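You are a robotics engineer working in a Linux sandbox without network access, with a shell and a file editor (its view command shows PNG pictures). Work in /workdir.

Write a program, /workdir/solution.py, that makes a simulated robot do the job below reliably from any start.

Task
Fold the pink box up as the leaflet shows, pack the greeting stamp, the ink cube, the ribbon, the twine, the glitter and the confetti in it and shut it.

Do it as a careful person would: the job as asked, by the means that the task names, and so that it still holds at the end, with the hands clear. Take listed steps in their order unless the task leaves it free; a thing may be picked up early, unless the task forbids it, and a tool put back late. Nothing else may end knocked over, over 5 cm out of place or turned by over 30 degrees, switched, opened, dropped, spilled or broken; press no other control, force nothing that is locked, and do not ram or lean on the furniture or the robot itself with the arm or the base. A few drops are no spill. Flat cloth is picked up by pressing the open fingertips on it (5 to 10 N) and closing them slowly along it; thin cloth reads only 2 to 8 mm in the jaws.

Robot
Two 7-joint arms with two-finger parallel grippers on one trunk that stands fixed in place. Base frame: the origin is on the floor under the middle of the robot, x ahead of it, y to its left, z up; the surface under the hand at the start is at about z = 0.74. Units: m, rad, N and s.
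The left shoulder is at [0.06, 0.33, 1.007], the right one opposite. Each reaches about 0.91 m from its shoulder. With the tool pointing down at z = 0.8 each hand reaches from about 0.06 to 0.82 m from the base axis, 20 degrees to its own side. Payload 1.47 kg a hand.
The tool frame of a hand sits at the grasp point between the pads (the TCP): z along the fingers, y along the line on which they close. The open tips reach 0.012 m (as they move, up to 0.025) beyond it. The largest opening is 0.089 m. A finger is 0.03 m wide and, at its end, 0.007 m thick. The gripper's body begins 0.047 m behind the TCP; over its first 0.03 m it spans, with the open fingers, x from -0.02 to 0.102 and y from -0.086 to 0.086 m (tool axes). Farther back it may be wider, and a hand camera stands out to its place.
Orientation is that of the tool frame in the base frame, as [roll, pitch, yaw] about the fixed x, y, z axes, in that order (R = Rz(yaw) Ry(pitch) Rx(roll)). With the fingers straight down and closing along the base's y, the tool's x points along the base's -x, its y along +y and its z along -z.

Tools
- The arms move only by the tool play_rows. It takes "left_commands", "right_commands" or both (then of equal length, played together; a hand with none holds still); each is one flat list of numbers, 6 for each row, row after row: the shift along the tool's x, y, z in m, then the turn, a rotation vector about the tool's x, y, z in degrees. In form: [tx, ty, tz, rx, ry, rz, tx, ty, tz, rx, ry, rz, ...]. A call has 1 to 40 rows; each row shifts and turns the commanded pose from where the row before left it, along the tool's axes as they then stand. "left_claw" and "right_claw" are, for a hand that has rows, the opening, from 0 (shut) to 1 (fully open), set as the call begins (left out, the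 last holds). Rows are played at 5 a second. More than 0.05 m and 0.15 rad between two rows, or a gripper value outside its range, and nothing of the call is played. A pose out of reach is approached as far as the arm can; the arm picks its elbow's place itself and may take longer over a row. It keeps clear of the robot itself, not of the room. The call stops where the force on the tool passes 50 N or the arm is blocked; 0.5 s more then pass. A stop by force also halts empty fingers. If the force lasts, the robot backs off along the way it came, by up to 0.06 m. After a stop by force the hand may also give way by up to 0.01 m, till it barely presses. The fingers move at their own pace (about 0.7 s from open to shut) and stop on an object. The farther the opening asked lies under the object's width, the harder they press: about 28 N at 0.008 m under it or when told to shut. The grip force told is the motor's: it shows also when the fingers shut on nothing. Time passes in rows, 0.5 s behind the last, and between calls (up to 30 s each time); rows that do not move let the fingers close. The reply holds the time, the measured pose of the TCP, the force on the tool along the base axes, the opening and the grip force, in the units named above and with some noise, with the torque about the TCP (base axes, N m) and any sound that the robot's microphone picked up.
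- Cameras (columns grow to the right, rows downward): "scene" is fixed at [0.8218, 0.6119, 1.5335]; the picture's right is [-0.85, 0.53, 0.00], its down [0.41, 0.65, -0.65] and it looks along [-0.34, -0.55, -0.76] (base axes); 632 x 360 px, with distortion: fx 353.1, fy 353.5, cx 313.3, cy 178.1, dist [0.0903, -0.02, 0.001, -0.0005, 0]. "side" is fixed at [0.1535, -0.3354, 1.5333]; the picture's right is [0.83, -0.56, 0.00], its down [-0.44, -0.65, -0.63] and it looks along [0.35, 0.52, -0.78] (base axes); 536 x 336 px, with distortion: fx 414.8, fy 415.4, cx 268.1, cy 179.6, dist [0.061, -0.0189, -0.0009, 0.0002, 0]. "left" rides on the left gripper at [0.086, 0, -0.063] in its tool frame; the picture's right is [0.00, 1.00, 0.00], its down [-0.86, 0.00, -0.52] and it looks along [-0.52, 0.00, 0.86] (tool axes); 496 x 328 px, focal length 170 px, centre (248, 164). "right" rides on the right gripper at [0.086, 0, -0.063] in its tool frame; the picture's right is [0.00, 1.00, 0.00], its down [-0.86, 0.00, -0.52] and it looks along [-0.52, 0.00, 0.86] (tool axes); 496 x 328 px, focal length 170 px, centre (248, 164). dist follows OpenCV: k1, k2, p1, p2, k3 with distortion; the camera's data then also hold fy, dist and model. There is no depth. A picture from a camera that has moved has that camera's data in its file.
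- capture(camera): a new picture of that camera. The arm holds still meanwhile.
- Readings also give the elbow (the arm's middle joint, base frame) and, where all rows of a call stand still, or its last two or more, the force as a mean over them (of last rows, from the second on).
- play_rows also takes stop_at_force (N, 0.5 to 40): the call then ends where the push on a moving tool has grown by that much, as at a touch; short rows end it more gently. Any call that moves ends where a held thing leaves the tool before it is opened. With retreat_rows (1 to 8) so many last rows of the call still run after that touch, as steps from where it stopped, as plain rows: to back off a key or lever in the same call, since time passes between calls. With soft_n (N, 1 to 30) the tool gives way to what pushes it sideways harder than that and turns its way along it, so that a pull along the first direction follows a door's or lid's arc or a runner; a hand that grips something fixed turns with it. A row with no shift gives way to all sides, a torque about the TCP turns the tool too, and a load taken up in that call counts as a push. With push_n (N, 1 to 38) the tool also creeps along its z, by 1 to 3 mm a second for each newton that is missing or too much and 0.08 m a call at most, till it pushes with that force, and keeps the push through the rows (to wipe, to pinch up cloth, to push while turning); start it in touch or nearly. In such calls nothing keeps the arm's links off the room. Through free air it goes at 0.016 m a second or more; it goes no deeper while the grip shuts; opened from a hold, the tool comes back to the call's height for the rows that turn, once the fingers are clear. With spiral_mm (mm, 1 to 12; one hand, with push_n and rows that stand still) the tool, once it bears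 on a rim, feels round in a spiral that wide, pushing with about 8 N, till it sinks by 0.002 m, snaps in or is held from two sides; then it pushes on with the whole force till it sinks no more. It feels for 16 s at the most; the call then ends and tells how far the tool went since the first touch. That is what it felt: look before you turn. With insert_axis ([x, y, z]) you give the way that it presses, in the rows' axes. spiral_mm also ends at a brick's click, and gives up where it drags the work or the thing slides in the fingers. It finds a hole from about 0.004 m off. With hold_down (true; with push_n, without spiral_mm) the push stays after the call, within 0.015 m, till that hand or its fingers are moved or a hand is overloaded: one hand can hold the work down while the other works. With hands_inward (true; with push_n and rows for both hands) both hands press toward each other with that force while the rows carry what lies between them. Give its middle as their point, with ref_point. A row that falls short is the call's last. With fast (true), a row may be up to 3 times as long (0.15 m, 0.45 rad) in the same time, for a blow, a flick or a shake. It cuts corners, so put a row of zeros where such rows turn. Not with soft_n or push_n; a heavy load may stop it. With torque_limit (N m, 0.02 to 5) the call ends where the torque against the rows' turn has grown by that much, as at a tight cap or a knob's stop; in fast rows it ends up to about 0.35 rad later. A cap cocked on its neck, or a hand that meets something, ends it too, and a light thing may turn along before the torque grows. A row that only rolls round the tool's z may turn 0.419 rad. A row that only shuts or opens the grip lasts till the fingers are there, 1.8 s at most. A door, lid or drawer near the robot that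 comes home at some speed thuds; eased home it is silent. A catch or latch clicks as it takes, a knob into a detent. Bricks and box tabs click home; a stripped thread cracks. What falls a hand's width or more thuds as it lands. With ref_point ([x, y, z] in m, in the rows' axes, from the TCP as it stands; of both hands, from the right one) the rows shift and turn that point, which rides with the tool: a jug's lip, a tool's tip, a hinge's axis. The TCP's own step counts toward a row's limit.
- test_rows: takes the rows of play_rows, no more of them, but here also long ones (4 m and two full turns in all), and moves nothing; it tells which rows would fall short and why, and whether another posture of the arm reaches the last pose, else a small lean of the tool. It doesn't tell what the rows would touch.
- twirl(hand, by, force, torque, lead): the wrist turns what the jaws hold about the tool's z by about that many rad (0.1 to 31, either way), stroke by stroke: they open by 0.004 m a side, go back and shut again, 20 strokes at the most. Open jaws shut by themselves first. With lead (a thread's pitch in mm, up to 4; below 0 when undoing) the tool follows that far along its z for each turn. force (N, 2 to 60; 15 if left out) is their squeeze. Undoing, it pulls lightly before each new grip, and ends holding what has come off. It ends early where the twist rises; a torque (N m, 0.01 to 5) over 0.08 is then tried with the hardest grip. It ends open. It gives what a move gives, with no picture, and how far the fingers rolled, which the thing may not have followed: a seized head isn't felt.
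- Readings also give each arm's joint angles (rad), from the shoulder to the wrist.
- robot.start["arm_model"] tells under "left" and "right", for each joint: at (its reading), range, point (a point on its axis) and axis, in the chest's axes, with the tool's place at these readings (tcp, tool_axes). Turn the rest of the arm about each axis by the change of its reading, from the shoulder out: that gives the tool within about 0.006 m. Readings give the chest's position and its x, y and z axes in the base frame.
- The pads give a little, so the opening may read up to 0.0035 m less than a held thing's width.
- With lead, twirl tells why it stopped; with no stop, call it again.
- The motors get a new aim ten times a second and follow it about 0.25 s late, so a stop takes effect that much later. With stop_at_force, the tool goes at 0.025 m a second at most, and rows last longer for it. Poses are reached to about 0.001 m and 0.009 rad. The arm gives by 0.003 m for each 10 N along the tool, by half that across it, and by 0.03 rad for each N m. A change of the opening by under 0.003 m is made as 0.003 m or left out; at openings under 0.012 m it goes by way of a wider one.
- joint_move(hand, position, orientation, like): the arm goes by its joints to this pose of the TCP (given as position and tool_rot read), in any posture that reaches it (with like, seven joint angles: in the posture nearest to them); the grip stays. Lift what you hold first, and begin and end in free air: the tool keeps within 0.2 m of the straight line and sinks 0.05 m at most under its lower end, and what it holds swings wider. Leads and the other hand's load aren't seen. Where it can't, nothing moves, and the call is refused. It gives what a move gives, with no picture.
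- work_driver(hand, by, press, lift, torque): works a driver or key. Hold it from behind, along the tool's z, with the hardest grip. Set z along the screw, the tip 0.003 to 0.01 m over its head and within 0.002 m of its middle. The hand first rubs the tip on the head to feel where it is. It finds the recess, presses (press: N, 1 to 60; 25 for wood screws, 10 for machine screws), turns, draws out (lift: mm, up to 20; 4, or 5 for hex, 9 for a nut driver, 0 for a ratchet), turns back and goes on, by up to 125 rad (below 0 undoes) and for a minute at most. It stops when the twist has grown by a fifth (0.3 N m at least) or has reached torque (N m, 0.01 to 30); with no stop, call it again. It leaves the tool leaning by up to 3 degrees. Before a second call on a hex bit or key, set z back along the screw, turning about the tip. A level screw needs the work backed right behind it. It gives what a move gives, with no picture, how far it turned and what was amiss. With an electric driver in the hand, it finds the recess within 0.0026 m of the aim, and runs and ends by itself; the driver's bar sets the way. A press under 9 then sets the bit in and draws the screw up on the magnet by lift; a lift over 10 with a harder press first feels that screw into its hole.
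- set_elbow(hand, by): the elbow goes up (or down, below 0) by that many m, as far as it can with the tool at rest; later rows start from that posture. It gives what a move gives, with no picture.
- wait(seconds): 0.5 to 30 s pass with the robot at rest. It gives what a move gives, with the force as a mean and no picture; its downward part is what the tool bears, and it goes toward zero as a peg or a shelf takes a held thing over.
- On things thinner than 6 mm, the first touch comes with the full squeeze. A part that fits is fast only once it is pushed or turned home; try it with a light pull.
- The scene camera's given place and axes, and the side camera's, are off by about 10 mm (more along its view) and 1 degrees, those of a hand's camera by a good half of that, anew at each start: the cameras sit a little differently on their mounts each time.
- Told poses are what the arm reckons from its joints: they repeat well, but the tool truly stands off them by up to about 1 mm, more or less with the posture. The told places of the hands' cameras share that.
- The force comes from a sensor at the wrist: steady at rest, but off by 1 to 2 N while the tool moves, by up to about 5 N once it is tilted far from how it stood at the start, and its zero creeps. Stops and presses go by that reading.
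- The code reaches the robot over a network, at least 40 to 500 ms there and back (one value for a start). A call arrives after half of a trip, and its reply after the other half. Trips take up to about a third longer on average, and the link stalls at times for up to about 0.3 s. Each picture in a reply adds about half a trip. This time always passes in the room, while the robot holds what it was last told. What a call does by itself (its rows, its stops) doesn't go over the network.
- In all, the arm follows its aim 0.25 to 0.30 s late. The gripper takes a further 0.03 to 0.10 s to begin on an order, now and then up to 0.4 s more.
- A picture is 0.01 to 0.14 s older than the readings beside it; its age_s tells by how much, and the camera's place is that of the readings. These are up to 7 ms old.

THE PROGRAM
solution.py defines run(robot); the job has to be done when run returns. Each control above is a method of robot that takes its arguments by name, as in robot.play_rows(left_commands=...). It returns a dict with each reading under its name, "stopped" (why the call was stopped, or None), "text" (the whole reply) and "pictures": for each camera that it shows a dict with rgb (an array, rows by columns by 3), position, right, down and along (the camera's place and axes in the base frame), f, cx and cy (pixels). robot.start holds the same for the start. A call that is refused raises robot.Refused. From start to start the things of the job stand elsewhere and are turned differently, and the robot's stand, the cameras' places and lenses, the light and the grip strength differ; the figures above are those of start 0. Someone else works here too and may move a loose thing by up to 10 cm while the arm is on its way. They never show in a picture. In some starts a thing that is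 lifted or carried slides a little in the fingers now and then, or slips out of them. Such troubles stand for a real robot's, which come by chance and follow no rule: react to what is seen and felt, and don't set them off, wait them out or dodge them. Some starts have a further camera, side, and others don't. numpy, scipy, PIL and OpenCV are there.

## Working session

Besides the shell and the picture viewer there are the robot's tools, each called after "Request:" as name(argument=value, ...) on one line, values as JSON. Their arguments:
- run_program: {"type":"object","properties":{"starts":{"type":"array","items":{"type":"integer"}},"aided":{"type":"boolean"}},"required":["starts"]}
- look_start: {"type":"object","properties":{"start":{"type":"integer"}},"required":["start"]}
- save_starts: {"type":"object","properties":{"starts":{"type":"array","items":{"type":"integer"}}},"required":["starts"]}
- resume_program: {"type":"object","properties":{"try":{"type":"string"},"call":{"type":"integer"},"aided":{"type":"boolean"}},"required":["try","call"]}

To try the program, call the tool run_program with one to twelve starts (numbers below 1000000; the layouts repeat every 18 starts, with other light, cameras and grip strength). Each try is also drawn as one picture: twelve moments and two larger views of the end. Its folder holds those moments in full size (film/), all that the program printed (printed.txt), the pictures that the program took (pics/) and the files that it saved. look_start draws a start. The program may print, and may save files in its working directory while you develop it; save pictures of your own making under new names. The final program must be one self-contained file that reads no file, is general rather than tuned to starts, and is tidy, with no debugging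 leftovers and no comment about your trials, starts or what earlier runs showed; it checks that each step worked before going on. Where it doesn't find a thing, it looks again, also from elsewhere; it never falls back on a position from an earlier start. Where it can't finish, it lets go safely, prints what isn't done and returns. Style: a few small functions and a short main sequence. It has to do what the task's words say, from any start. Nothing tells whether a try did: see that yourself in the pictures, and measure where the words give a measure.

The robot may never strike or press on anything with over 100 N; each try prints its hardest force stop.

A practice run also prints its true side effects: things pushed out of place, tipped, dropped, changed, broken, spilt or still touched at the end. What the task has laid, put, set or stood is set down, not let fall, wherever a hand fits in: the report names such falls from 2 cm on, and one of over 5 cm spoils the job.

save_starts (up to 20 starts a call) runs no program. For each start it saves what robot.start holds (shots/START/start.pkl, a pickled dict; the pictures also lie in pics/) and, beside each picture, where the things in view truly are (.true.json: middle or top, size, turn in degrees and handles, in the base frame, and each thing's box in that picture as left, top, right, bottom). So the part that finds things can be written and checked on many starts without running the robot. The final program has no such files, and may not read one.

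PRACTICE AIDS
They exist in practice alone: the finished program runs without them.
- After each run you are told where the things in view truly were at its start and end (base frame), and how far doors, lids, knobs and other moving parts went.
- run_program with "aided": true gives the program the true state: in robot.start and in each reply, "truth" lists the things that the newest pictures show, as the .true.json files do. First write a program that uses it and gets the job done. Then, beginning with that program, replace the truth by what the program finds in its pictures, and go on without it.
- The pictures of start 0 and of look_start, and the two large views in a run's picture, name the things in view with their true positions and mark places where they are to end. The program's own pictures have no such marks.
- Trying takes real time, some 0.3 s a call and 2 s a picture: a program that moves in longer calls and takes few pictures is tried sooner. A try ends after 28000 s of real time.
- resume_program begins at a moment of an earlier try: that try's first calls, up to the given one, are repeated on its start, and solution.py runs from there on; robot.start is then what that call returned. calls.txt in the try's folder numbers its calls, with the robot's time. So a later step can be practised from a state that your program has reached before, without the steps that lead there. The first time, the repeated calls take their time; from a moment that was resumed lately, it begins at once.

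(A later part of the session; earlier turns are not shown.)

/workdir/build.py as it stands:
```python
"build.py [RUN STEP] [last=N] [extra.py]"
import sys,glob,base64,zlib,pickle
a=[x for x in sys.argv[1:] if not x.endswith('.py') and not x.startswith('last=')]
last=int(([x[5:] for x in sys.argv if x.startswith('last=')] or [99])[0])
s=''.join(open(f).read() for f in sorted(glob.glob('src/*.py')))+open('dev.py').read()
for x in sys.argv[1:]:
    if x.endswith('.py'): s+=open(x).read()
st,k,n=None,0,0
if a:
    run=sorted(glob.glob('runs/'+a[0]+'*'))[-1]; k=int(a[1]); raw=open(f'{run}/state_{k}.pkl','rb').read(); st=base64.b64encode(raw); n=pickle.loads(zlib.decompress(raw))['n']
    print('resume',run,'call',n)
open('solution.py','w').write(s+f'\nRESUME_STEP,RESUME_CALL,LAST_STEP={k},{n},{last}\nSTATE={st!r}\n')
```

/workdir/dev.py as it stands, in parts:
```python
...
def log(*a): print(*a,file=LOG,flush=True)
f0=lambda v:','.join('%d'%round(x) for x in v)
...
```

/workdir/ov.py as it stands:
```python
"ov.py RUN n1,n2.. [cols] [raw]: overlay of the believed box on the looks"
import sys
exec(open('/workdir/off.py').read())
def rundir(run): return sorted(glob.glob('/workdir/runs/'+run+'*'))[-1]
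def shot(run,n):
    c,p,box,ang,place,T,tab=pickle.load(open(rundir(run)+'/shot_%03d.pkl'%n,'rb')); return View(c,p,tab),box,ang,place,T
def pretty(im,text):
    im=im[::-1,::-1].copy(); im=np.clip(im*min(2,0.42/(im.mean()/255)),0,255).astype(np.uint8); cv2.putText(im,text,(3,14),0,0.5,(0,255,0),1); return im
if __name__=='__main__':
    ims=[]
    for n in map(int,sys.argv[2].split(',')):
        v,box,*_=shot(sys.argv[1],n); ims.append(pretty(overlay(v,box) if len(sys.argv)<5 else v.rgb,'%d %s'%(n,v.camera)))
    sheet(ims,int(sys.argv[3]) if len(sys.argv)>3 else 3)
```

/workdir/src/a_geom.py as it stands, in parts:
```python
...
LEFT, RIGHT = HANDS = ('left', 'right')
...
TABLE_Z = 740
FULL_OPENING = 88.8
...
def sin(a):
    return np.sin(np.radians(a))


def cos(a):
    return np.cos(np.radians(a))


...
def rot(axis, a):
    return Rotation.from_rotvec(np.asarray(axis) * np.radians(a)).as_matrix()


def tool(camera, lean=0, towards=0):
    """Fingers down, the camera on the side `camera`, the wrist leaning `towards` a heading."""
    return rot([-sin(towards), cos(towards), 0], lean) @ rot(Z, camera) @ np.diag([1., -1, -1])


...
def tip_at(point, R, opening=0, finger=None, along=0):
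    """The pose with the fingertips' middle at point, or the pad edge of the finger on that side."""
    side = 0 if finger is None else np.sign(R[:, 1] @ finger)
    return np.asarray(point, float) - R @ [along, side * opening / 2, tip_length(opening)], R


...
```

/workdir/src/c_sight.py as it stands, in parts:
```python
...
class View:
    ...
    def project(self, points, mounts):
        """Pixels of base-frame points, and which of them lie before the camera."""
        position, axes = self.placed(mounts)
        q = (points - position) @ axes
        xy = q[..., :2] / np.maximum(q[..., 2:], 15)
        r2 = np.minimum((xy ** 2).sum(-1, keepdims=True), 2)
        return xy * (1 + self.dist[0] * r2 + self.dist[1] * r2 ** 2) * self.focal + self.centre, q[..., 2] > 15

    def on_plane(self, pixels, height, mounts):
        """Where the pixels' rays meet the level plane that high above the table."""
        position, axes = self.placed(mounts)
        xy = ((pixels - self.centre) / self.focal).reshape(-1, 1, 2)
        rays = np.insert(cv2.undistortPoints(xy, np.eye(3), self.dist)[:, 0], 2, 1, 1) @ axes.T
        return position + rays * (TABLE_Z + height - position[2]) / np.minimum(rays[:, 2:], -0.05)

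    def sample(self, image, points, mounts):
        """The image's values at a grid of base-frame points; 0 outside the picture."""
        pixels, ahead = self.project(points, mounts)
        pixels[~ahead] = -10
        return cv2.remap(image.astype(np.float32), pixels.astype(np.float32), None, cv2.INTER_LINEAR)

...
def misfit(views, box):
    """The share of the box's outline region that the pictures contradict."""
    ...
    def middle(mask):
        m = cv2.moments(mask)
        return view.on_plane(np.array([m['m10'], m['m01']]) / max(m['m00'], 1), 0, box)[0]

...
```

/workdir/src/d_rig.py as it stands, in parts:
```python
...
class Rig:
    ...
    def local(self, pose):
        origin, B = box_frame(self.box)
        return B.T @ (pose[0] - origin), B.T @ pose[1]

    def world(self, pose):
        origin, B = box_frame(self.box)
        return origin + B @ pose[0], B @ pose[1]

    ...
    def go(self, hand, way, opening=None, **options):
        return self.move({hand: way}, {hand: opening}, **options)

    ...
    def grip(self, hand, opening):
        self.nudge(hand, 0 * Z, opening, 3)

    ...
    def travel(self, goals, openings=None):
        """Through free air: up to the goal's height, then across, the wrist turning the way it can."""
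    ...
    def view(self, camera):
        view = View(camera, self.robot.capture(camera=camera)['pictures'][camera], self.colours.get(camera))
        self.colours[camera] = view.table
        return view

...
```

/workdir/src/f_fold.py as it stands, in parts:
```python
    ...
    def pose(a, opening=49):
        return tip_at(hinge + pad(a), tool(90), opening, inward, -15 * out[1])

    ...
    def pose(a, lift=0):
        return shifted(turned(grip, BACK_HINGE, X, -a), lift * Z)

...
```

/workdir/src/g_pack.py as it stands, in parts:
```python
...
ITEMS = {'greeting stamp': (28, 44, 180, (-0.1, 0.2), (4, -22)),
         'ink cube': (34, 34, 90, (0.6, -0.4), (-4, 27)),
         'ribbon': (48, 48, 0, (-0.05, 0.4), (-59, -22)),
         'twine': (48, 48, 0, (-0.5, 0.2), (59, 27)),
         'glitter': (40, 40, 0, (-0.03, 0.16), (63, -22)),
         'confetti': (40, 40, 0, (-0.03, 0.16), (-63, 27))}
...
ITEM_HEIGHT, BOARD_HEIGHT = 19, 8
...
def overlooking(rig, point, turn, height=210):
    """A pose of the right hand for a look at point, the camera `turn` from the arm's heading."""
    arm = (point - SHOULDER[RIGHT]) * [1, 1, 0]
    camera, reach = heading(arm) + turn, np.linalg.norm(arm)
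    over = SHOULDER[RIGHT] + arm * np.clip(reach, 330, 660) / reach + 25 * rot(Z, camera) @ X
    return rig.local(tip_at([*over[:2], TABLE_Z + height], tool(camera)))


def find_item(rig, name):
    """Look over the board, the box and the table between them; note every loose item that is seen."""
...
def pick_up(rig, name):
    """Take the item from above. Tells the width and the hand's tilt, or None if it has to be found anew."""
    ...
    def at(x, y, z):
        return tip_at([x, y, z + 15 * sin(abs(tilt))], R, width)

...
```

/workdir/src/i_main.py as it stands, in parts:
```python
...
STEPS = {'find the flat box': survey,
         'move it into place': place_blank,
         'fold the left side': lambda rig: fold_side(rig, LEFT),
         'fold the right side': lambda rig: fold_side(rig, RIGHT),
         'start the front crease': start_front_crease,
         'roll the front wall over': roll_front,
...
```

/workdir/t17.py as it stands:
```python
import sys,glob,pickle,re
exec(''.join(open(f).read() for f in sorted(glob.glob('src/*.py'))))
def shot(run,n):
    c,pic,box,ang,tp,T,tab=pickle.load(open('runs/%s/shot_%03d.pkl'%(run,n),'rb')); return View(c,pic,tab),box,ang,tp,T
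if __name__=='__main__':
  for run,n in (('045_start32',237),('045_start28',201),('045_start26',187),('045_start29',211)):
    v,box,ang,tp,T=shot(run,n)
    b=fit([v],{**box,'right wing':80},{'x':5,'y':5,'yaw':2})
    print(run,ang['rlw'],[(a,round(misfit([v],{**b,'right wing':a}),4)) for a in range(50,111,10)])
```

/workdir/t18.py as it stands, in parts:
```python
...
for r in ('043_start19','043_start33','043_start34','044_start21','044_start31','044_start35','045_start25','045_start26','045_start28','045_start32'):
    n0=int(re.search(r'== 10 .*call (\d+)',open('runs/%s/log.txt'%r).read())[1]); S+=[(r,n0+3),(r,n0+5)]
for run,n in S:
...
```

Request:
resume_program(try="050_start39", call=352, aided=true)

```text
start 39: the program ran to its end; ended at 651 s after 20 calls; force stops 0; side effects: none; picture: runs/051_start39/film.png
truly, at the start (base frame, m): pink box middle [0.541, 0.283, 0.741], turned 10.0 degrees; greeting stamp middle [0.625, -0.111, 0.757], turned 116.0 degrees; pink box inside top [0.54, 0.285, 0.743], turned 10.0 degrees; ink cube middle [0.59, -0.028, 0.757], turned 102.0 degrees; ribbon middle [0.457, -0.171, 0.757], turned 101.0 degrees; twine middle [0.426, -0.084, 0.757], turned 119.0 degrees; glitter middle [0.543, -0.143, 0.757], turned 117.0 degrees; confetti middle [0.512, -0.057, 0.757], turned 103.0 degrees; pink box left front ear middle [0.434, 0.17, 0.741], turned to -0.0 degrees (shut 90.0, open 0.0); pink box left side middle [0.418, 0.261, 0.741], turned to 0.0 degrees (shut 90.0, open 0.0); pink box front wall middle [0.557, 0.194, 0.741], turned to -0.0 degrees (shut 90.0, open 0.0); pink box wall top middle [0.562, 0.168, 0.741], turned to -0.0 degrees (shut 90.0, open 0.0); pink box inner wall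 middle [0.566, 0.142, 0.741], turned to -0.0 degrees (shut 90.0, open 0.0); project board middle [0.525, -0.099, 0.744], turned 110.0 degrees; pink box left back ear middle [0.402, 0.349, 0.741], turned to 0.0 degrees (shut 90.0, open 0.0); pink box back wall middle [0.525, 0.372, 0.741], turned to -0.0 degrees (shut 90.0, open 0.0)
truly, at the end (base frame, m): pink box middle [0.401, 0.183, 0.741], turned -86.0 degrees; greeting stamp middle [0.38, 0.179, 0.752], turned -176.0 degrees; pink box inside top [0.403, 0.183, 0.743], turned -86.0 degrees; ink cube middle [0.427, 0.191, 0.752], turned -86.0 degrees; ribbon middle [0.375, 0.242, 0.752], turned 179.0 degrees; twine middle [0.43, 0.13, 0.752], turned -177.0 degrees; glitter middle [0.386, 0.12, 0.752], turned -164.0 degrees; confetti middle [0.426, 0.248, 0.752], turned 167.0 degrees; pink box wall top middle [0.338, 0.179, 0.789], turned to 82.1 degrees (shut 90.0, open 0.0); pink box lid flap middle [0.346, 0.18, 0.773], turned to 88.2 degrees (shut 90.0, open 0.0); pink box front wall middle [0.335, 0.179, 0.765], turned to 89.4 degrees (shut 90.0, open 0.0); pink box inner wall middle [0.342, 0.18, 0.766], turned to 96.9 degrees (shut 90.0, open 0.0); pink box lid middle [0.409, 0.184, 0.79], turned to 91.1 degrees (shut 90.0, open 0.0); pink box right front ear middle [0.343, 0.107, 0.766], turned to 89.6 degrees (shut 90.0, open 0.0); pink box back wall middle [0.469, 0.188, 0.765], turned to 87.2 degrees (shut 90.0, open 0.0); pink box left front ear middle [0.333, 0.252, 0.765], turned to 89.6 degrees (shut 90.0, open 0.0)
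truly, parts that move: pink box left front ear turns from 90 (shut) to 0 (open) degrees: -0 at the start, -10.1 to 98.8 on the way, 89.6 at the end; pink box left side turns from 90 (shut) to 0 (open) degrees: 0 at the start, 0 to 139.3 on the way, 89.1 at the end; pink box front wall turns from 90 (shut) to 0 (open) degrees: -0 at the start, -0 to 90.6 on the way, 89.4 at the end; pink box wall top turns from 90 (shut) to 0 (open) degrees: -0 at the start, -0 to 98.3 on the way, 82.1 at the end; pink box inner wall turns from 90 (shut) to 0 (open) degrees: -0 at the start, -0 to 107.3 on the way, 96.9 at the end; pink box left back ear turns from 90 (shut) to 0 (open) degrees: 0 at the start, -10 to 172 on the way, 89.4 at the end; pink box back wall turns from 90 (shut) to 0 (open) degrees: -0 at the start, -0.4 to 90.5 on the way, 87.2 at the end; pink box left lid wing turns from 90 (shut) to 0 (open) degrees: 0 at the start, 0 to 166.4 on the way, 95.1 at the end
DONE
```

```bash
cd /workdir; grep look runs/051_start39/log.txt; python3 build.py 047_start23 11
```

```text
  look  354L  355R  d2 [0,0|1] mis 0.055 back wall:36 0.5s
  look  360L  361R  d2 [-1,0|0] mis 0.017 lid:68 0.4s
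  look  371L  372R  d3 [1,1|0] mis 0.032 back wall:90 lid:91 flap:90 0.5s
resume runs/047_start23 call 350
```

Request:
resume_program(try="047_start23", call=350, aided=true)

```text
start 23: the program ran to its end; ended at 797 s after 40 calls; force stops 0; side effects: none; picture: runs/052_start23/film.png
truly, at the start (base frame, m): pink box middle [0.544, 0.278, 0.741], turned -25.0 degrees; greeting stamp middle [0.493, -0.037, 0.757], turned -56.0 degrees; pink box inside top [0.545, 0.28, 0.743], turned -25.0 degrees; ink cube middle [0.539, -0.114, 0.757], turned -70.0 degrees; ribbon middle [0.65, 0.046, 0.757], turned -71.0 degrees; twine middle [0.693, -0.035, 0.757], turned -53.0 degrees; glitter middle [0.569, 0.007, 0.757], turned -55.0 degrees; confetti middle [0.612, -0.075, 0.757], turned -69.0 degrees; project board middle [0.593, -0.035, 0.744], turned -62.0 degrees; pink box left front ear middle [0.392, 0.248, 0.741], turned to -0.0 degrees (shut 90.0, open 0.0); pink box wall top middle [0.494, 0.172, 0.741], turned to -0.0 degrees (shut 90.0, open 0.0); pink box front wall middle [0.505, 0.197, 0.741], turned to -0.0 degrees (shut 90.0, open 0.0); pink box left side middle [0.431, 0.332, 0.741], turned to 0.0 degrees (shut 90.0, open 0.0); pink box inner wall middle [0.483, 0.149, 0.741], turned to -0.0 degrees (shut 90.0, open 0.0); pink box left back ear middle [0.47, 0.413, 0.741], turned to 0.0 degrees (shut 90.0, open 0.0); pink box back wall middle [0.583, 0.36, 0.741], turned to -0.0 degrees (shut 90.0, open 0.0)
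truly, at the end (base frame, m): pink box middle [0.396, 0.191, 0.741], turned -83.0 degrees; greeting stamp middle [0.376, 0.184, 0.752], turned 7.0 degrees; pink box inside top [0.398, 0.191, 0.743], turned -83.0 degrees; ink cube middle [0.422, 0.199, 0.752], turned 6.0 degrees; ribbon middle [0.368, 0.247, 0.752], turned 41.0 degrees; glitter middle [0.383, 0.127, 0.752], turned -3.0 degrees; confetti middle [0.417, 0.255, 0.752], turned -2.0 degrees; pink box wall top middle [0.333, 0.184, 0.789], turned to 82.0 degrees (shut 90.0, open 0.0); pink box front wall middle [0.33, 0.183, 0.765], turned to 89.4 degrees (shut 90.0, open 0.0); pink box inner wall middle [0.337, 0.184, 0.766], turned to 97.0 degrees (shut 90.0, open 0.0); pink box right side middle [0.408, 0.09, 0.765], turned to 88.7 degrees (shut 90.0, open 0.0); pink box lid flap middle [0.522, 0.206, 0.906], turned to 62.6 degrees (shut 90.0, open 0.0); pink box left side middle [0.384, 0.292, 0.765], turned to 88.8 degrees (shut 90.0, open 0.0); pink box lid middle [0.514, 0.205, 0.835], turned to 22.0 degrees (shut 90.0, open 0.0); pink box right back ear middle [0.468, 0.124, 0.766], turned to 91.0 degrees (shut 90.0, open 0.0); pink box left back ear middle [0.45, 0.274, 0.765], turned to 90.2 degrees (shut 90.0, open 0.0)
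truly, parts that move: pink box left front ear turns from 90 (shut) to 0 (open) degrees: -0 at the start, -0 to -0 on the way, -0 at the end; pink box wall top turns from 90 (shut) to 0 (open) degrees: -0 at the start, -0 to 82.3 on the way, 82 at the end; pink box front wall turns from 90 (shut) to 0 (open) degrees: -0 at the start, -0 to 89.6 on the way, 89.4 at the end; pink box left side turns from 90 (shut) to 0 (open) degrees: 0 at the start, 0 to 89 on the way, 88.8 at the end; pink box inner wall turns from 90 (shut) to 0 (open) degrees: -0 at the start, -0 to 98.3 on the way, 97 at the end; pink box left back ear turns from 90 (shut) to 0 (open) degrees: 0 at the start, 0 to 92.6 on the way, 90.2 at the end; pink box back wall turns from 90 (shut) to 0 (open) degrees: -0 at the start, -0 to 90.6 on the way, 90.6 at the end; pink box right side turns from 90 (shut) to 0 (open) degrees: 88.9 at the start, 88.7 to 88.9 on the way, 88.7 at the end
FAILED 11 shut the lid the lid does not stay shut call 387
```

```bash
cd /workdir; grep look runs/052_start23/log.txt; cat > t20.py <<'E'
from t17 import *
for run,ns in (('051_start39',(360,361)),('052_start23',(358,359)),('052_start23',(370,371))):
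    vs=[shot(run,n) for n in ns]; box=vs[0][1]
    for v,*_ in vs: print(run,v.camera,[(a,round(misfit([v],{**box,'lid':a}),3)) for a in (35,42,50,60,68,75)])
E
python3 t20.py; python3 ov.py 051_start39 360 1; cp v/a.png v/b.png;  python3 ov.py 052_start23 358,359 2; python3 -c "
import cv2,numpy as np
cv2.imwrite('v/a.png',np.hstack([cv2.imread('v/b.png'),cv2.imread('v/a.png')]))"
```

```text
  look  352L  353R  d2 [-1,0|0] mis 0.034 back wall:36 0.5s
  look  358L  359R  d1 [-1,-1|0] mis 0.010 lid:42 0.5s
  look  362L  363R  d2 [-1,-1|1] mis 0.015 back wall:50 lid:19 flap:63 0.7s
  look  365L  366R  d2 [-1,0|1] mis 0.013 back wall:50 0.5s
  look  371L  372R  d1 [-2,-1|0] mis 0.012 lid:42 0.5s
  look  374L  375R  d3 [0,-1|0] mis 0.017 back wall:51 lid:20 flap:63 0.6s
  look  377L  378R  d2 [-1,0|0] mis 0.012 back wall:50 0.5s
  look  383L  384R  d1 [-1,0|0] mis 0.012 lid:42 0.4s
  look  386L  387R  d3 [0,-1|1] mis 0.017 back wall:51 lid:20 flap:63 0.6s
051_start39 left [(35, np.float32(0.134)), (42, np.float32(0.11)), (50, np.float32(0.077)), (60, np.float32(0.042)), (68, np.float32(0.006)), (75, np.float32(0.112))]
051_start39 right [(35, np.float32(0.055)), (42, np.float32(0.062)), (50, np.float32(0.077)), (60, np.float32(0.082)), (68, np.float32(0.08)), (75, np.float32(0.102))]
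052_start23 left [(35, np.float32(0.01)), (42, np.float32(0.007)), (50, np.float32(0.051)), (60, np.float32(0.117)), (68, np.float32(0.171)), (75, np.float32(0.176))]
052_start23 right [(35, np.float32(0.062)), (42, np.float32(0.05)), (50, np.float32(0.056)), (60, np.float32(0.074)), (68, np.float32(0.086)), (75, np.float32(0.086))]Traceback (most recent call last):
  File "/workdir/t20.py", line 3, in <module>
    vs=[shot(run,n) for n in ns]; box=vs[0][1]
        ~~~~^^^^^^^
  File "/workdir/t17.py", line 4, in shot
    c,pic,box,ang,tp,T,tab=pickle.load(open('runs/%s/shot_%03d.pkl'%(run,n),'rb')); return View(c,pic,tab),box,ang,tp,T
                                       ~~~~^^^^^^^^^^^^^^^^^^^^^^^^^^^^^^^^^^^^^^
FileNotFoundError: [Errno 2] No such file or directory: 'runs/052_start23/shot_370.pkl'
```

View /workdir/v/a.png

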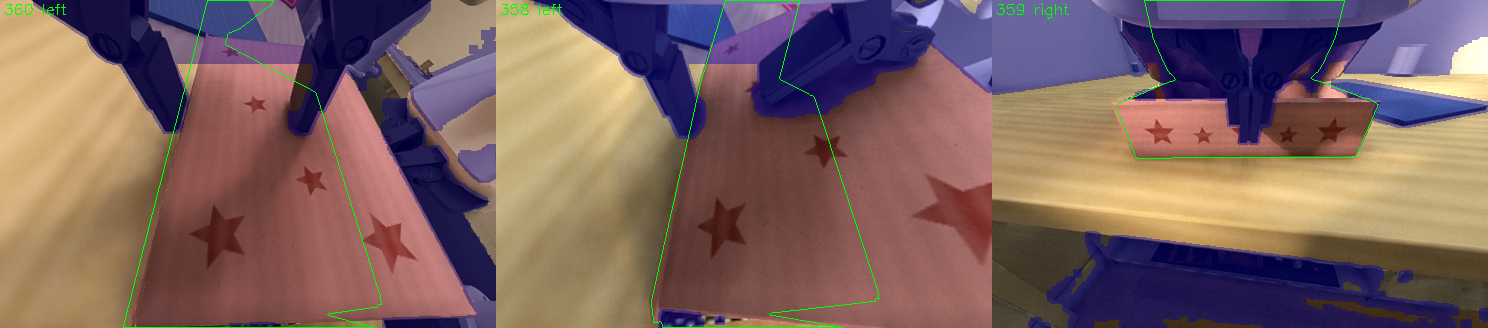

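```bash
cd /workdir
python3 - <<'E'
from t17 import *
v,box,ang,tp,T=shot('050_start38',323); print(T['ribbon']); print(T['twine'])
E
cat x_truth.py | head -30; cat mk.sh; cat off.py | head -30
```

```text
{'name': 'ribbon', 'centre': [0.439, 0.1, 0.767], 'size': [0.048, 0.048, 0.019], 'yaw': -176.0, 'tilt': 90, 'foot_top_z': [0.733, 0.801]}
{'name': 'twine', 'centre': [0.409, 0.241, 0.752], 'size': [0.048, 0.048, 0.019], 'yaw': 150.0, 'tilt': 0, 'foot_top_z': [0.743, 0.762]}

def _survey(rig):
    import glob,sys
    for hand, pose in survey_poses(rig, 0).items(): rig.jump(hand, pose)
    n=int(sys.argv[1])%18
    d=[d for d in sorted(glob.glob('/workdir/runs/*/state_1.pkl')) if int(d.split('start')[1].split('/')[0])%18==n][-1]
    s=pickle.loads(zlib.decompress(open(d,'rb').read())); t=Table.__new__(Table); t.__dict__.update(s['table']); rig.table=t; rig.box.update(s['box'])
    for k in range(4): rig.travel(survey_poses(rig,k))
STEPS['find the flat box']=_survey
def _touch(s,hand,pose,force=2):
    s.go(hand,[shifted(pose,4*Z)],step=1.5); return 4
Dev.touch=_touch
_o=Dev.opening
Dev.opening=lambda s,h: 9.6 if _o(s,h)<1 and s.box['inner wall']>90 else _o(s,h)+8*(h==RIGHT and s.box['flap']>0)
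_c=Dev.call
def _call(s,name,**a): _c(s,name,**a); s.clicks=2
Dev.call=_call
Dev.view=lambda s,c: None
Dev.save=lambda s,k: print('-- step',k,place_of(s.box).round()) if k in(2,5,6,8,10,11) else 0
def sight(rig,view,name,middle,radius):
    t=rig.T[name]; return np.array(t['centre'])*1000+10*Z,t['yaw']
Dev.force=lambda s,h: SIGN[h]*5*(lambda d:d/np.linalg.norm(d))(s.pose(RIGHT)[0]-s.pose(LEFT)[0])*(s.box['left side']==0 and s.opening(h)>43 and s.opening(h)<45)
# mk.sh layouts: compact mock report
for n in "$@"; do echo "## $n $(python3 mock.py $n 2>&1 | python3 -c "
import sys,re
o=[]
for l in sys.stdin:
    m=re.match(r'\s+!! call (\d+): arms (\S+) q6 (\S+) hands (\S+) ik (\S+) bodyz (\S+)(.*)',l)
    if m:
        t=''.join(x for x in ['A'+m[2] if int(m[2])<-5 else '','H'+m[4] if int(m[4])<12 else '','IK'+m[5] if int(m[5])>2 else '','Z'+m[6] if int(m[6])<1 else '','q'+m[3] if 0<float(m[3])<.1 else ''])
        if t: o.append(m[1]+':'+t)
    elif l.startswith('--'): o.append('|'+l[8:].strip().replace('.','').replace('  ',' ') if l[8:10] in('2 ','8 ','10') else '|'+l[8:10].strip())
    elif 'joint_move' in l:
        if not l.strip().endswith('err 0'): o.append(l.strip())
    else: o.append(l.strip()[:150])
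print(' '.join(o))")"; done
"offline helpers"
import glob,json,time,pickle,os
exec(''.join(open(f).read() for f in sorted(glob.glob('/workdir/src/[a-e]_*.py'))))
np.set_printoptions(precision=1,suppress=True,linewidth=200)
def load(png,table=None):
    d=json.load(open(png[:-4]+'.json')); d['rgb']=cv2.imread(png)[:,:,::-1].copy()
    return View(png.split('_')[-1][:-4],d,table)
def flat(x=450,y=200,yaw=0): return {**{k:0 for k in PANELS},'on lid':0,'packed':0,'x':x,'y':y,'yaw':yaw}
def overlay(v,box,sc=1):
    im=cv2.resize(v.rgb,None,fx=sc,fy=sc,interpolation=cv2.INTER_CUBIC).astype(float); k=cv2.resize(v.known,None,fx=sc,fy=sc); im=im*(0.6+0.4*k[...,None])+(1-k[...,None])*[0,0,50]
    im=np.clip(im,0,255).astype(np.uint8).copy(); m=cv2.resize(v.silhouette(box_slabs(box),box),None,fx=sc,fy=sc)>0.5
    cv2.drawContours(im,cv2.findContours(m.astype(np.uint8),cv2.RETR_LIST,cv2.CHAIN_APPROX_NONE)[0],-1,(0,255,0),1); return im
def sheet(ims,cols,name='v/a.png'):
    H,W=ims[0].shape[:2]; ims=[cv2.resize(i,(W,H)) for i in ims]
    while len(ims)%cols: ims.append(np.zeros((H,W,3),np.uint8))
    cv2.imwrite(name,np.vstack([np.hstack(ims[i:i+cols]) for i in range(0,len(ims),cols)])[:,:,::-1])
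LAY=[(427,223,-42),(462,108,-55),(522,199,-72),(541,283,10),(463,192,-88),(544,278,-25),(600,201,-50),(485,143,-83),(400,178,-58),(427,138,-10),(386,184,-96),(514,93,-75),(608,210,14),(572,280,41),(537,252,-15),(464,157,-107),(478,109,98),(546,185,4)]
MOUNT=lambda cams:{(c,i):(6 if i<3 else 0.6)*(1 if c in HANDS else 2) for c in cams for i in range(6)}
```

```bash
cd /workdir; cat > x_drop.py <<'E'

def _pack(rig):
    rng=np.random.default_rng(int(rig.box['x']*100))
    rig.travel({LEFT: tip_at([-200, 60, 200], tool(90, 10, 180))})
    for name,(x,y) in zip(('glitter','greeting stamp','ribbon','ink cube','confetti','twine'),((92,30),(94,-30),(-92,-10),(112,20),(-110,30),(10,-52))):
        if not rig.loose.get(name): find_item(rig,name)
        for _ in range(3):
            g=pick_up(rig,name)
            if g: break
            find_item(rig,name)
        width,tilt=g; R=tool(270,tilt,270); at=lambda x,y,z: tip_at([x, y, z + 15 * sin(abs(tilt))], R, width)
        p,Q=rig.pose(RIGHT); rig.go(RIGHT,[(np.array([*p[:2],at(0,0,62)[0][2]]),Q)])
        rig.travel({RIGHT:at(190,10,62)}); rig.go(RIGHT,[at(x,y,62)]); rig.grip(RIGHT,FULL_OPENING); rig.packed.add(name); rig.box['packed']=1
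        point=rig.world(at(x+rng.uniform(-60,60),y+rng.uniform(-30,30),0))[0]
        for turn in (110,20,-70):
            rig.travel({RIGHT: overlooking(rig, point, turn)}, {RIGHT: FULL_OPENING}); rig.view(RIGHT)
        t=rig.T[name]; log('DROP',name,rig.n,f0(point),f0(rig.local((np.array(t['centre'])*1000,np.eye(3)))[0]),t['tilt'],t['yaw'])
STEPS['pack the supplies']=_pack
E
python3 build.py 050_start39 10 last=10 x_drop.py
```

```text
resume runs/050_start39 call 251
```

Request:
resume_program(try="050_start39", call=251, aided=true)

```text
start 39: the program ran to its end; ended at 622 s after 107 calls; force stops 0; side effects: swap ink was dropped, not set down; greeting stamp was let fall 5 cm into its place; ink cube was let fall 5 cm into its place; ribbon was let fall 4 cm into its place; twine was let fall 3 cm into its place; glitter was let fall 4 cm into its place; picture: runs/053_start39/film.png
truly, at the start (base frame, m): pink box middle [0.541, 0.283, 0.741], turned 10.0 degrees; greeting stamp middle [0.625, -0.111, 0.757], turned 116.0 degrees; pink box inside top [0.54, 0.285, 0.743], turned 10.0 degrees; ink cube middle [0.59, -0.028, 0.757], turned 102.0 degrees; ribbon middle [0.457, -0.171, 0.757], turned 101.0 degrees; twine middle [0.426, -0.084, 0.757], turned 119.0 degrees; glitter middle [0.543, -0.143, 0.757], turned 117.0 degrees; confetti middle [0.512, -0.057, 0.757], turned 103.0 degrees; pink box left front ear middle [0.434, 0.17, 0.741], turned to -0.0 degrees (shut 90.0, open 0.0); pink box left side middle [0.418, 0.261, 0.741], turned to 0.0 degrees (shut 90.0, open 0.0); pink box front wall middle [0.557, 0.194, 0.741], turned to -0.0 degrees (shut 90.0, open 0.0); pink box wall top middle [0.562, 0.168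, 0.741], turned to -0.0 degrees (shut 90.0, open 0.0); pink box inner wall middle [0.566, 0.142, 0.741], turned to -0.0 degrees (shut 90.0, open 0.0); project board middle [0.525, -0.099, 0.744], turned 110.0 degrees; pink box left back ear middle [0.402, 0.349, 0.741], turned to 0.0 degrees (shut 90.0, open 0.0); pink box back wall middle [0.525, 0.372, 0.741], turned to -0.0 degrees (shut 90.0, open 0.0)
truly, at the end (base frame, m): pink box middle [0.403, 0.179, 0.741], turned -86.0 degrees; greeting stamp middle [0.38, 0.088, 0.757], turned -176.0 degrees; pink box inside top [0.405, 0.179, 0.743], turned -86.0 degrees; ink cube middle [0.432, 0.03, 0.749], turned 96.0 degrees; ribbon middle [0.386, 0.261, 0.767], turned -176.0 degrees; twine middle [0.36, 0.165, 0.767], turned 93.0 degrees; glitter middle [0.441, 0.101, 0.763], turned -175.0 degrees; confetti middle [0.424, 0.298, 0.76], turned -179.0 degrees; pink box wall top middle [0.34, 0.175, 0.789], turned to 82.1 degrees (shut 90.0, open 0.0); pink box left lid wing middle [0.543, 0.285, 0.82], turned to 95.1 degrees (shut 90.0, open 0.0); pink box inner wall middle [0.343, 0.175, 0.766], turned to 96.9 degrees (shut 90.0, open 0.0); pink box front wall middle [0.336, 0.174, 0.765], turned to 89.4 degrees (shut 90.0, open 0.0); pink box left front ear middle [0.335, 0.247, 0.765], turned to 89.6 degrees (shut 90.0, open 0.0); pink box right front ear middle [0.345, 0.102, 0.766], turned to 89.6 degrees (shut 90.0, open 0.0); pink box left side middle [0.396, 0.281, 0.765], turned to 89.2 degrees (shut 90.0, open 0.0); pink box left back ear middle [0.461, 0.259, 0.765], turned to 89.1 degrees (shut 90.0, open 0.0)
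truly, parts that move: pink box left front ear turns from 90 (shut) to 0 (open) degrees: -0 at the start, -10.1 to 98.8 on the way, 89.6 at the end; pink box left side turns from 90 (shut) to 0 (open) degrees: 0 at the start, 0 to 139.3 on the way, 89.2 at the end; pink box front wall turns from 90 (shut) to 0 (open) degrees: -0 at the start, -0 to 90.6 on the way, 89.4 at the end; pink box wall top turns from 90 (shut) to 0 (open) degrees: -0 at the start, -0 to 98.3 on the way, 82.1 at the end; pink box inner wall turns from 90 (shut) to 0 (open) degrees: -0 at the start, -0 to 107.3 on the way, 96.9 at the end; pink box left back ear turns from 90 (shut) to 0 (open) degrees: 0 at the start, -10 to 172 on the way, 89.1 at the end; pink box back wall turns from 90 (shut) to 0 (open) degrees: -0 at the start, -0.4 to 84.6 on the way, 35.7 at the end; pink box left lid wing turns from 90 (shut) to 0 (open) degrees: 0 at the start, 0 to 166.4 on the way, 95.1 at the end
DONE
```

```bash
cd /workdir; grep DROP runs/053_start39/log.txt; ns=$(grep DROP runs/053_start39/log.txt | sed 's/greeting stamp/g/; s/ink cube/i/' | awk '{print $3}' | tail -3 | awk '{printf "%d,%d,%d,", $1-4,$1-2,$1}' | sed 's/,$//'); python3 ov.py 053_start39 $ns 3 raw
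```

```text
DROP glitter 271 439,94,764 81,33,23 84 -175.0
DROP greeting stamp 288 380,65,765 89,-29,17 90 -176.0
DROP ribbon 305 362,280,763 -83,-9,27 90 -176.0
DROP ink cube 322 410,19,764 151,18,9 180 96.0
DROP confetti 341 445,260,764 -117,32,20 84 -179.0
DROP twine 358 325,197,763 11,-43,27 90 93.0
```

View /workdir/v/a.png

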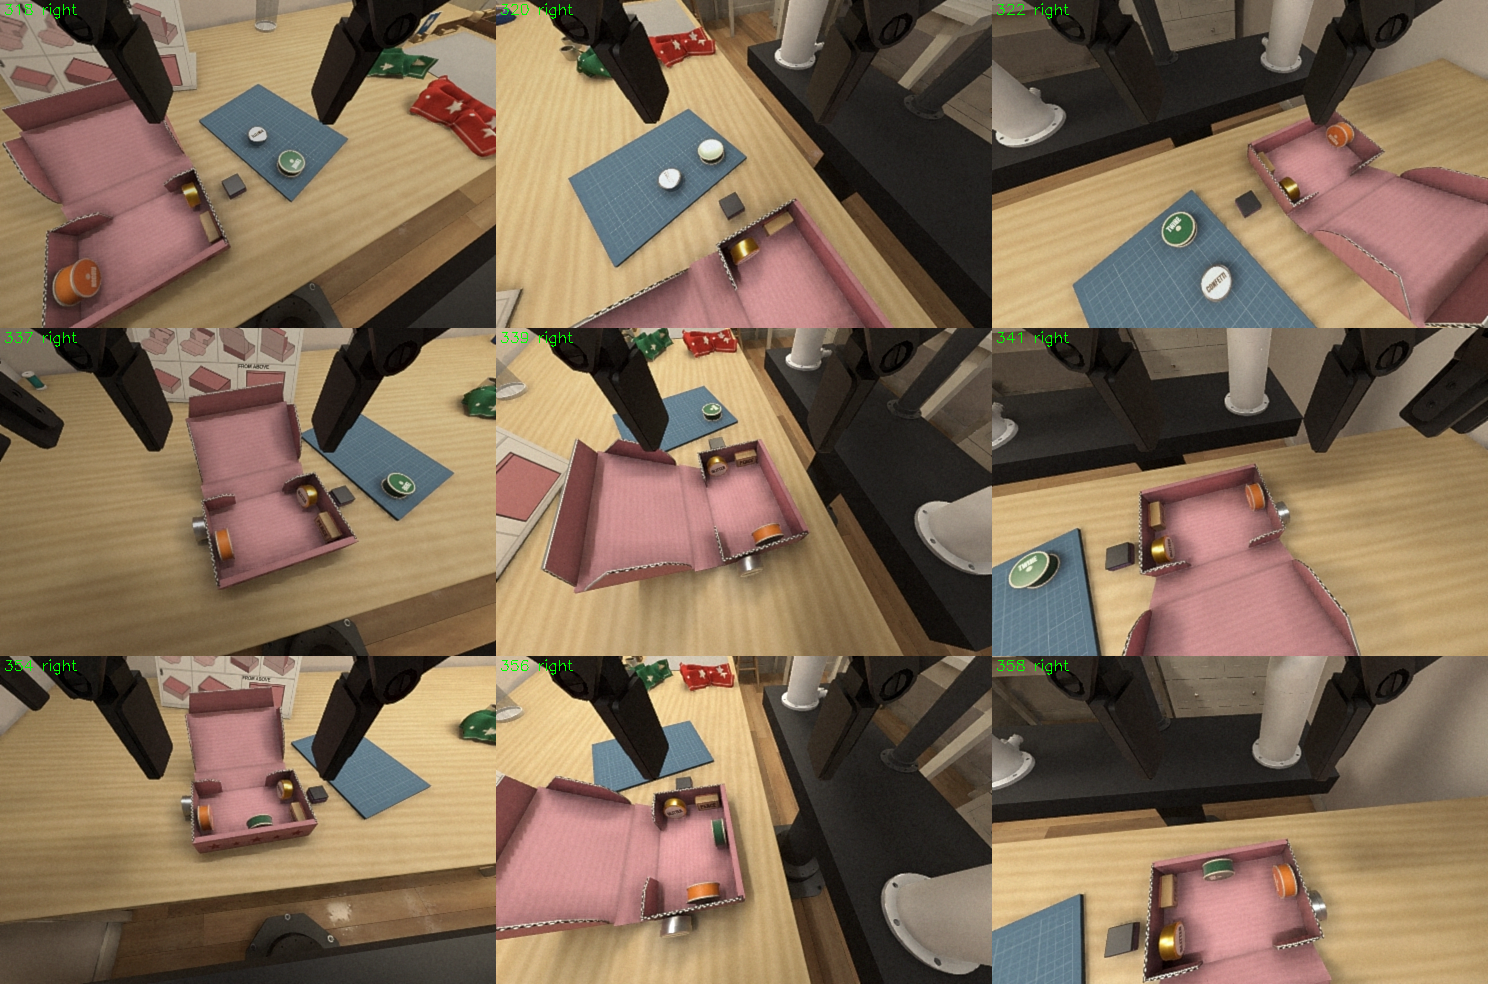

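```bash
cd /workdir; cat > t21.py <<'E'
from t17 import *
import time
def edge_directions(picture):
    gx, gy = np.gradient(cv2.GaussianBlur(picture, (0, 0), SIG), axis=(0, 1))
    strength = (gx ** 2 + gy ** 2).sum(2) + FL ** 2
    return np.dstack([(gx ** 2 - gy ** 2).sum(2), 2 * (gx * gy).sum(2)]) / strength[..., None]
def outline_kernel(points):
    mask = cv2.fillConvexPoly(np.zeros((180, 180), np.float32), cv2.convexHull((points[:, 1::-1] * 2 + 90).astype(np.int32)), 1)
    gx, gy = np.gradient(cv2.GaussianBlur(cv2.resize(mask,(45,45),interpolation=cv2.INTER_AREA), (0, 0), 0.7))
    return np.dstack([gx ** 2 - gy ** 2, 2 * gx * gy]) / (gx ** 2 + gy ** 2).sum()
def search_fallen(views,mounts,name,middle,others):
    width, length, symmetry = ITEMS[name][:3]
    turns = np.arange(45, 405, 90 if symmetry else 15)
    rim = np.c_[length * cos(turns), width * sin(turns)] / (2 ** 0.5 if symmetry else 2)
    shape=np.vstack([np.insert(rim, 2, z, 1) for z in (-ITEM_HEIGHT / 2, ITEM_HEIGHT / 2)])
    res=[]
    for tile in middle[:2]+np.array(list(product((-70,0,70),repeat=2))):
        grid=np.insert(np.indices((81,81)).transpose(1,2,0)*2.-80+tile,2,TABLE_Z+20,2)
        edges=[edge_directions(np.dstack([v.sample(np.log(v.rgb+25.),grid,mounts),v.sample(v.magenta,grid,mounts)])).astype(np.float32) for v in views]
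        inner=grid[22:-22,22:-22]
        pen=sum(np.linalg.norm((inner-p)[...,:2],axis=2)<18 for p in others)
        for tilt,quarter,a in product((0,30,60,90),(0,90) if symmetry==180 else (0,),range(0,360,15)):
            if tilt in(0,90) and a>=180: continue
            pts=shape@(rot(Z,a)@rot(Y,tilt)@rot(Z,quarter)).T
            c=np.array([*tile,TABLE_Z+2+pts[:,2].max()])
            sc=np.mean([cv2.matchTemplate(e,outline_kernel(v.on_plane(v.project(c+pts,mounts)[0],20,mounts)-[*tile,0]).astype(np.float32),cv2.TM_CCORR) for v,e in zip(views,edges)],0)-pen
            res.append((sc.max(),np.array([*inner[np.unravel_index(sc.argmax(),sc.shape)][:2],c[2]]),tilt,quarter,a))
    return sorted(res,key=lambda r:-r[0])
def drops(run):
    for l in open('runs/%s/log.txt'%run):
        m=re.match(r'DROP (\D+) (\d+) (\S+)',l)
        if m: yield m[1],int(m[2]),np.array(eval(m[3]),float)
if __name__=='__main__':
  for SIG,FL in ((0.6,0.14),(0.6,0.07)):
    for name,n,mid in drops('053_start39'):
        S=[shot('053_start39',k) for k in (n-4,n-2,n)]; T=S[-1][4]; box=S[0][1]; t=time.time()
        r=search_fallen([s[0] for s in S],box,name,mid,[np.array(T[k]['centre'])*1000 for k in ITEMS if k!=name])
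        c=np.array(T[name]['centre'])*1000; far=[x for x in r if np.linalg.norm(x[1]-c)>15][0]
        print(name[:5],'%.2f'%r[0][0],(r[0][1]-c).round(),r[0][2:],'true',T[name]['tilt'],T[name]['yaw'],'| false %.2f'%far[0],(far[1]-c).round(),far[2],'%.1fs'%(time.time()-t))
E
python3 t21.py
```

```text
glitt 0.53 [ 0.  1. -1.] (90, 0, 90) true 84 -175.0 | false 0.18 [-70. -17.  -1.] 90 3.6s
greet 0.37 [80. 13.  7.] (90, 0, 0) true 90 -176.0 | false 0.37 [80. 13.  7.] 90 7.2s
ribbo 0.50 [ 0.  1. -1.] (90, 0, 90) true 90 -176.0 | false 0.25 [72. -3.  1.] 60 3.5s
ink c 0.54 [0. 1. 2.] (0, 0, 0) true 180 96.0 | false 0.27 [28. 71. 10.] 90 3.7s
confe 0.28 [-13.   2.   4.] (60, 0, 90) true 84 -179.0 | false 0.28 [-15.   2.   4.] 60 3.7s
twine 0.52 [ 1.  0. -1.] (90, 0, 0) true 90 93.0 | false 0.24 [  1.   0. -16.] 0 3.7s
glitt 0.63 [ 0.  1. -1.] (90, 0, 90) true 84 -175.0 | false 0.25 [60.  7. -1.] 90 3.8s
greet 0.47 [ 0.  1. -1.] (90, 90, 90) true 90 -176.0 | false 0.40 [80. 13.  7.] 90 7.1s
ribbo 0.63 [ 0.  1. -1.] (90, 0, 90) true 90 -176.0 | false 0.35 [72. -3.  1.] 60 3.5s
ink c 0.67 [0. 1. 2.] (0, 0, 0) true 180 96.0 | false 0.31 [28. 73. 10.] 90 3.7s
confe 0.36 [-13.   2.   4.] (60, 0, 90) true 84 -179.0 | false 0.25 [ 67. -30.   2.] 90 3.6s
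twine 0.64 [ 1.  0. -1.] (90, 0, 0) true 90 93.0 | false 0.30 [ -1.  -2. -16.] 0 3.7s
```

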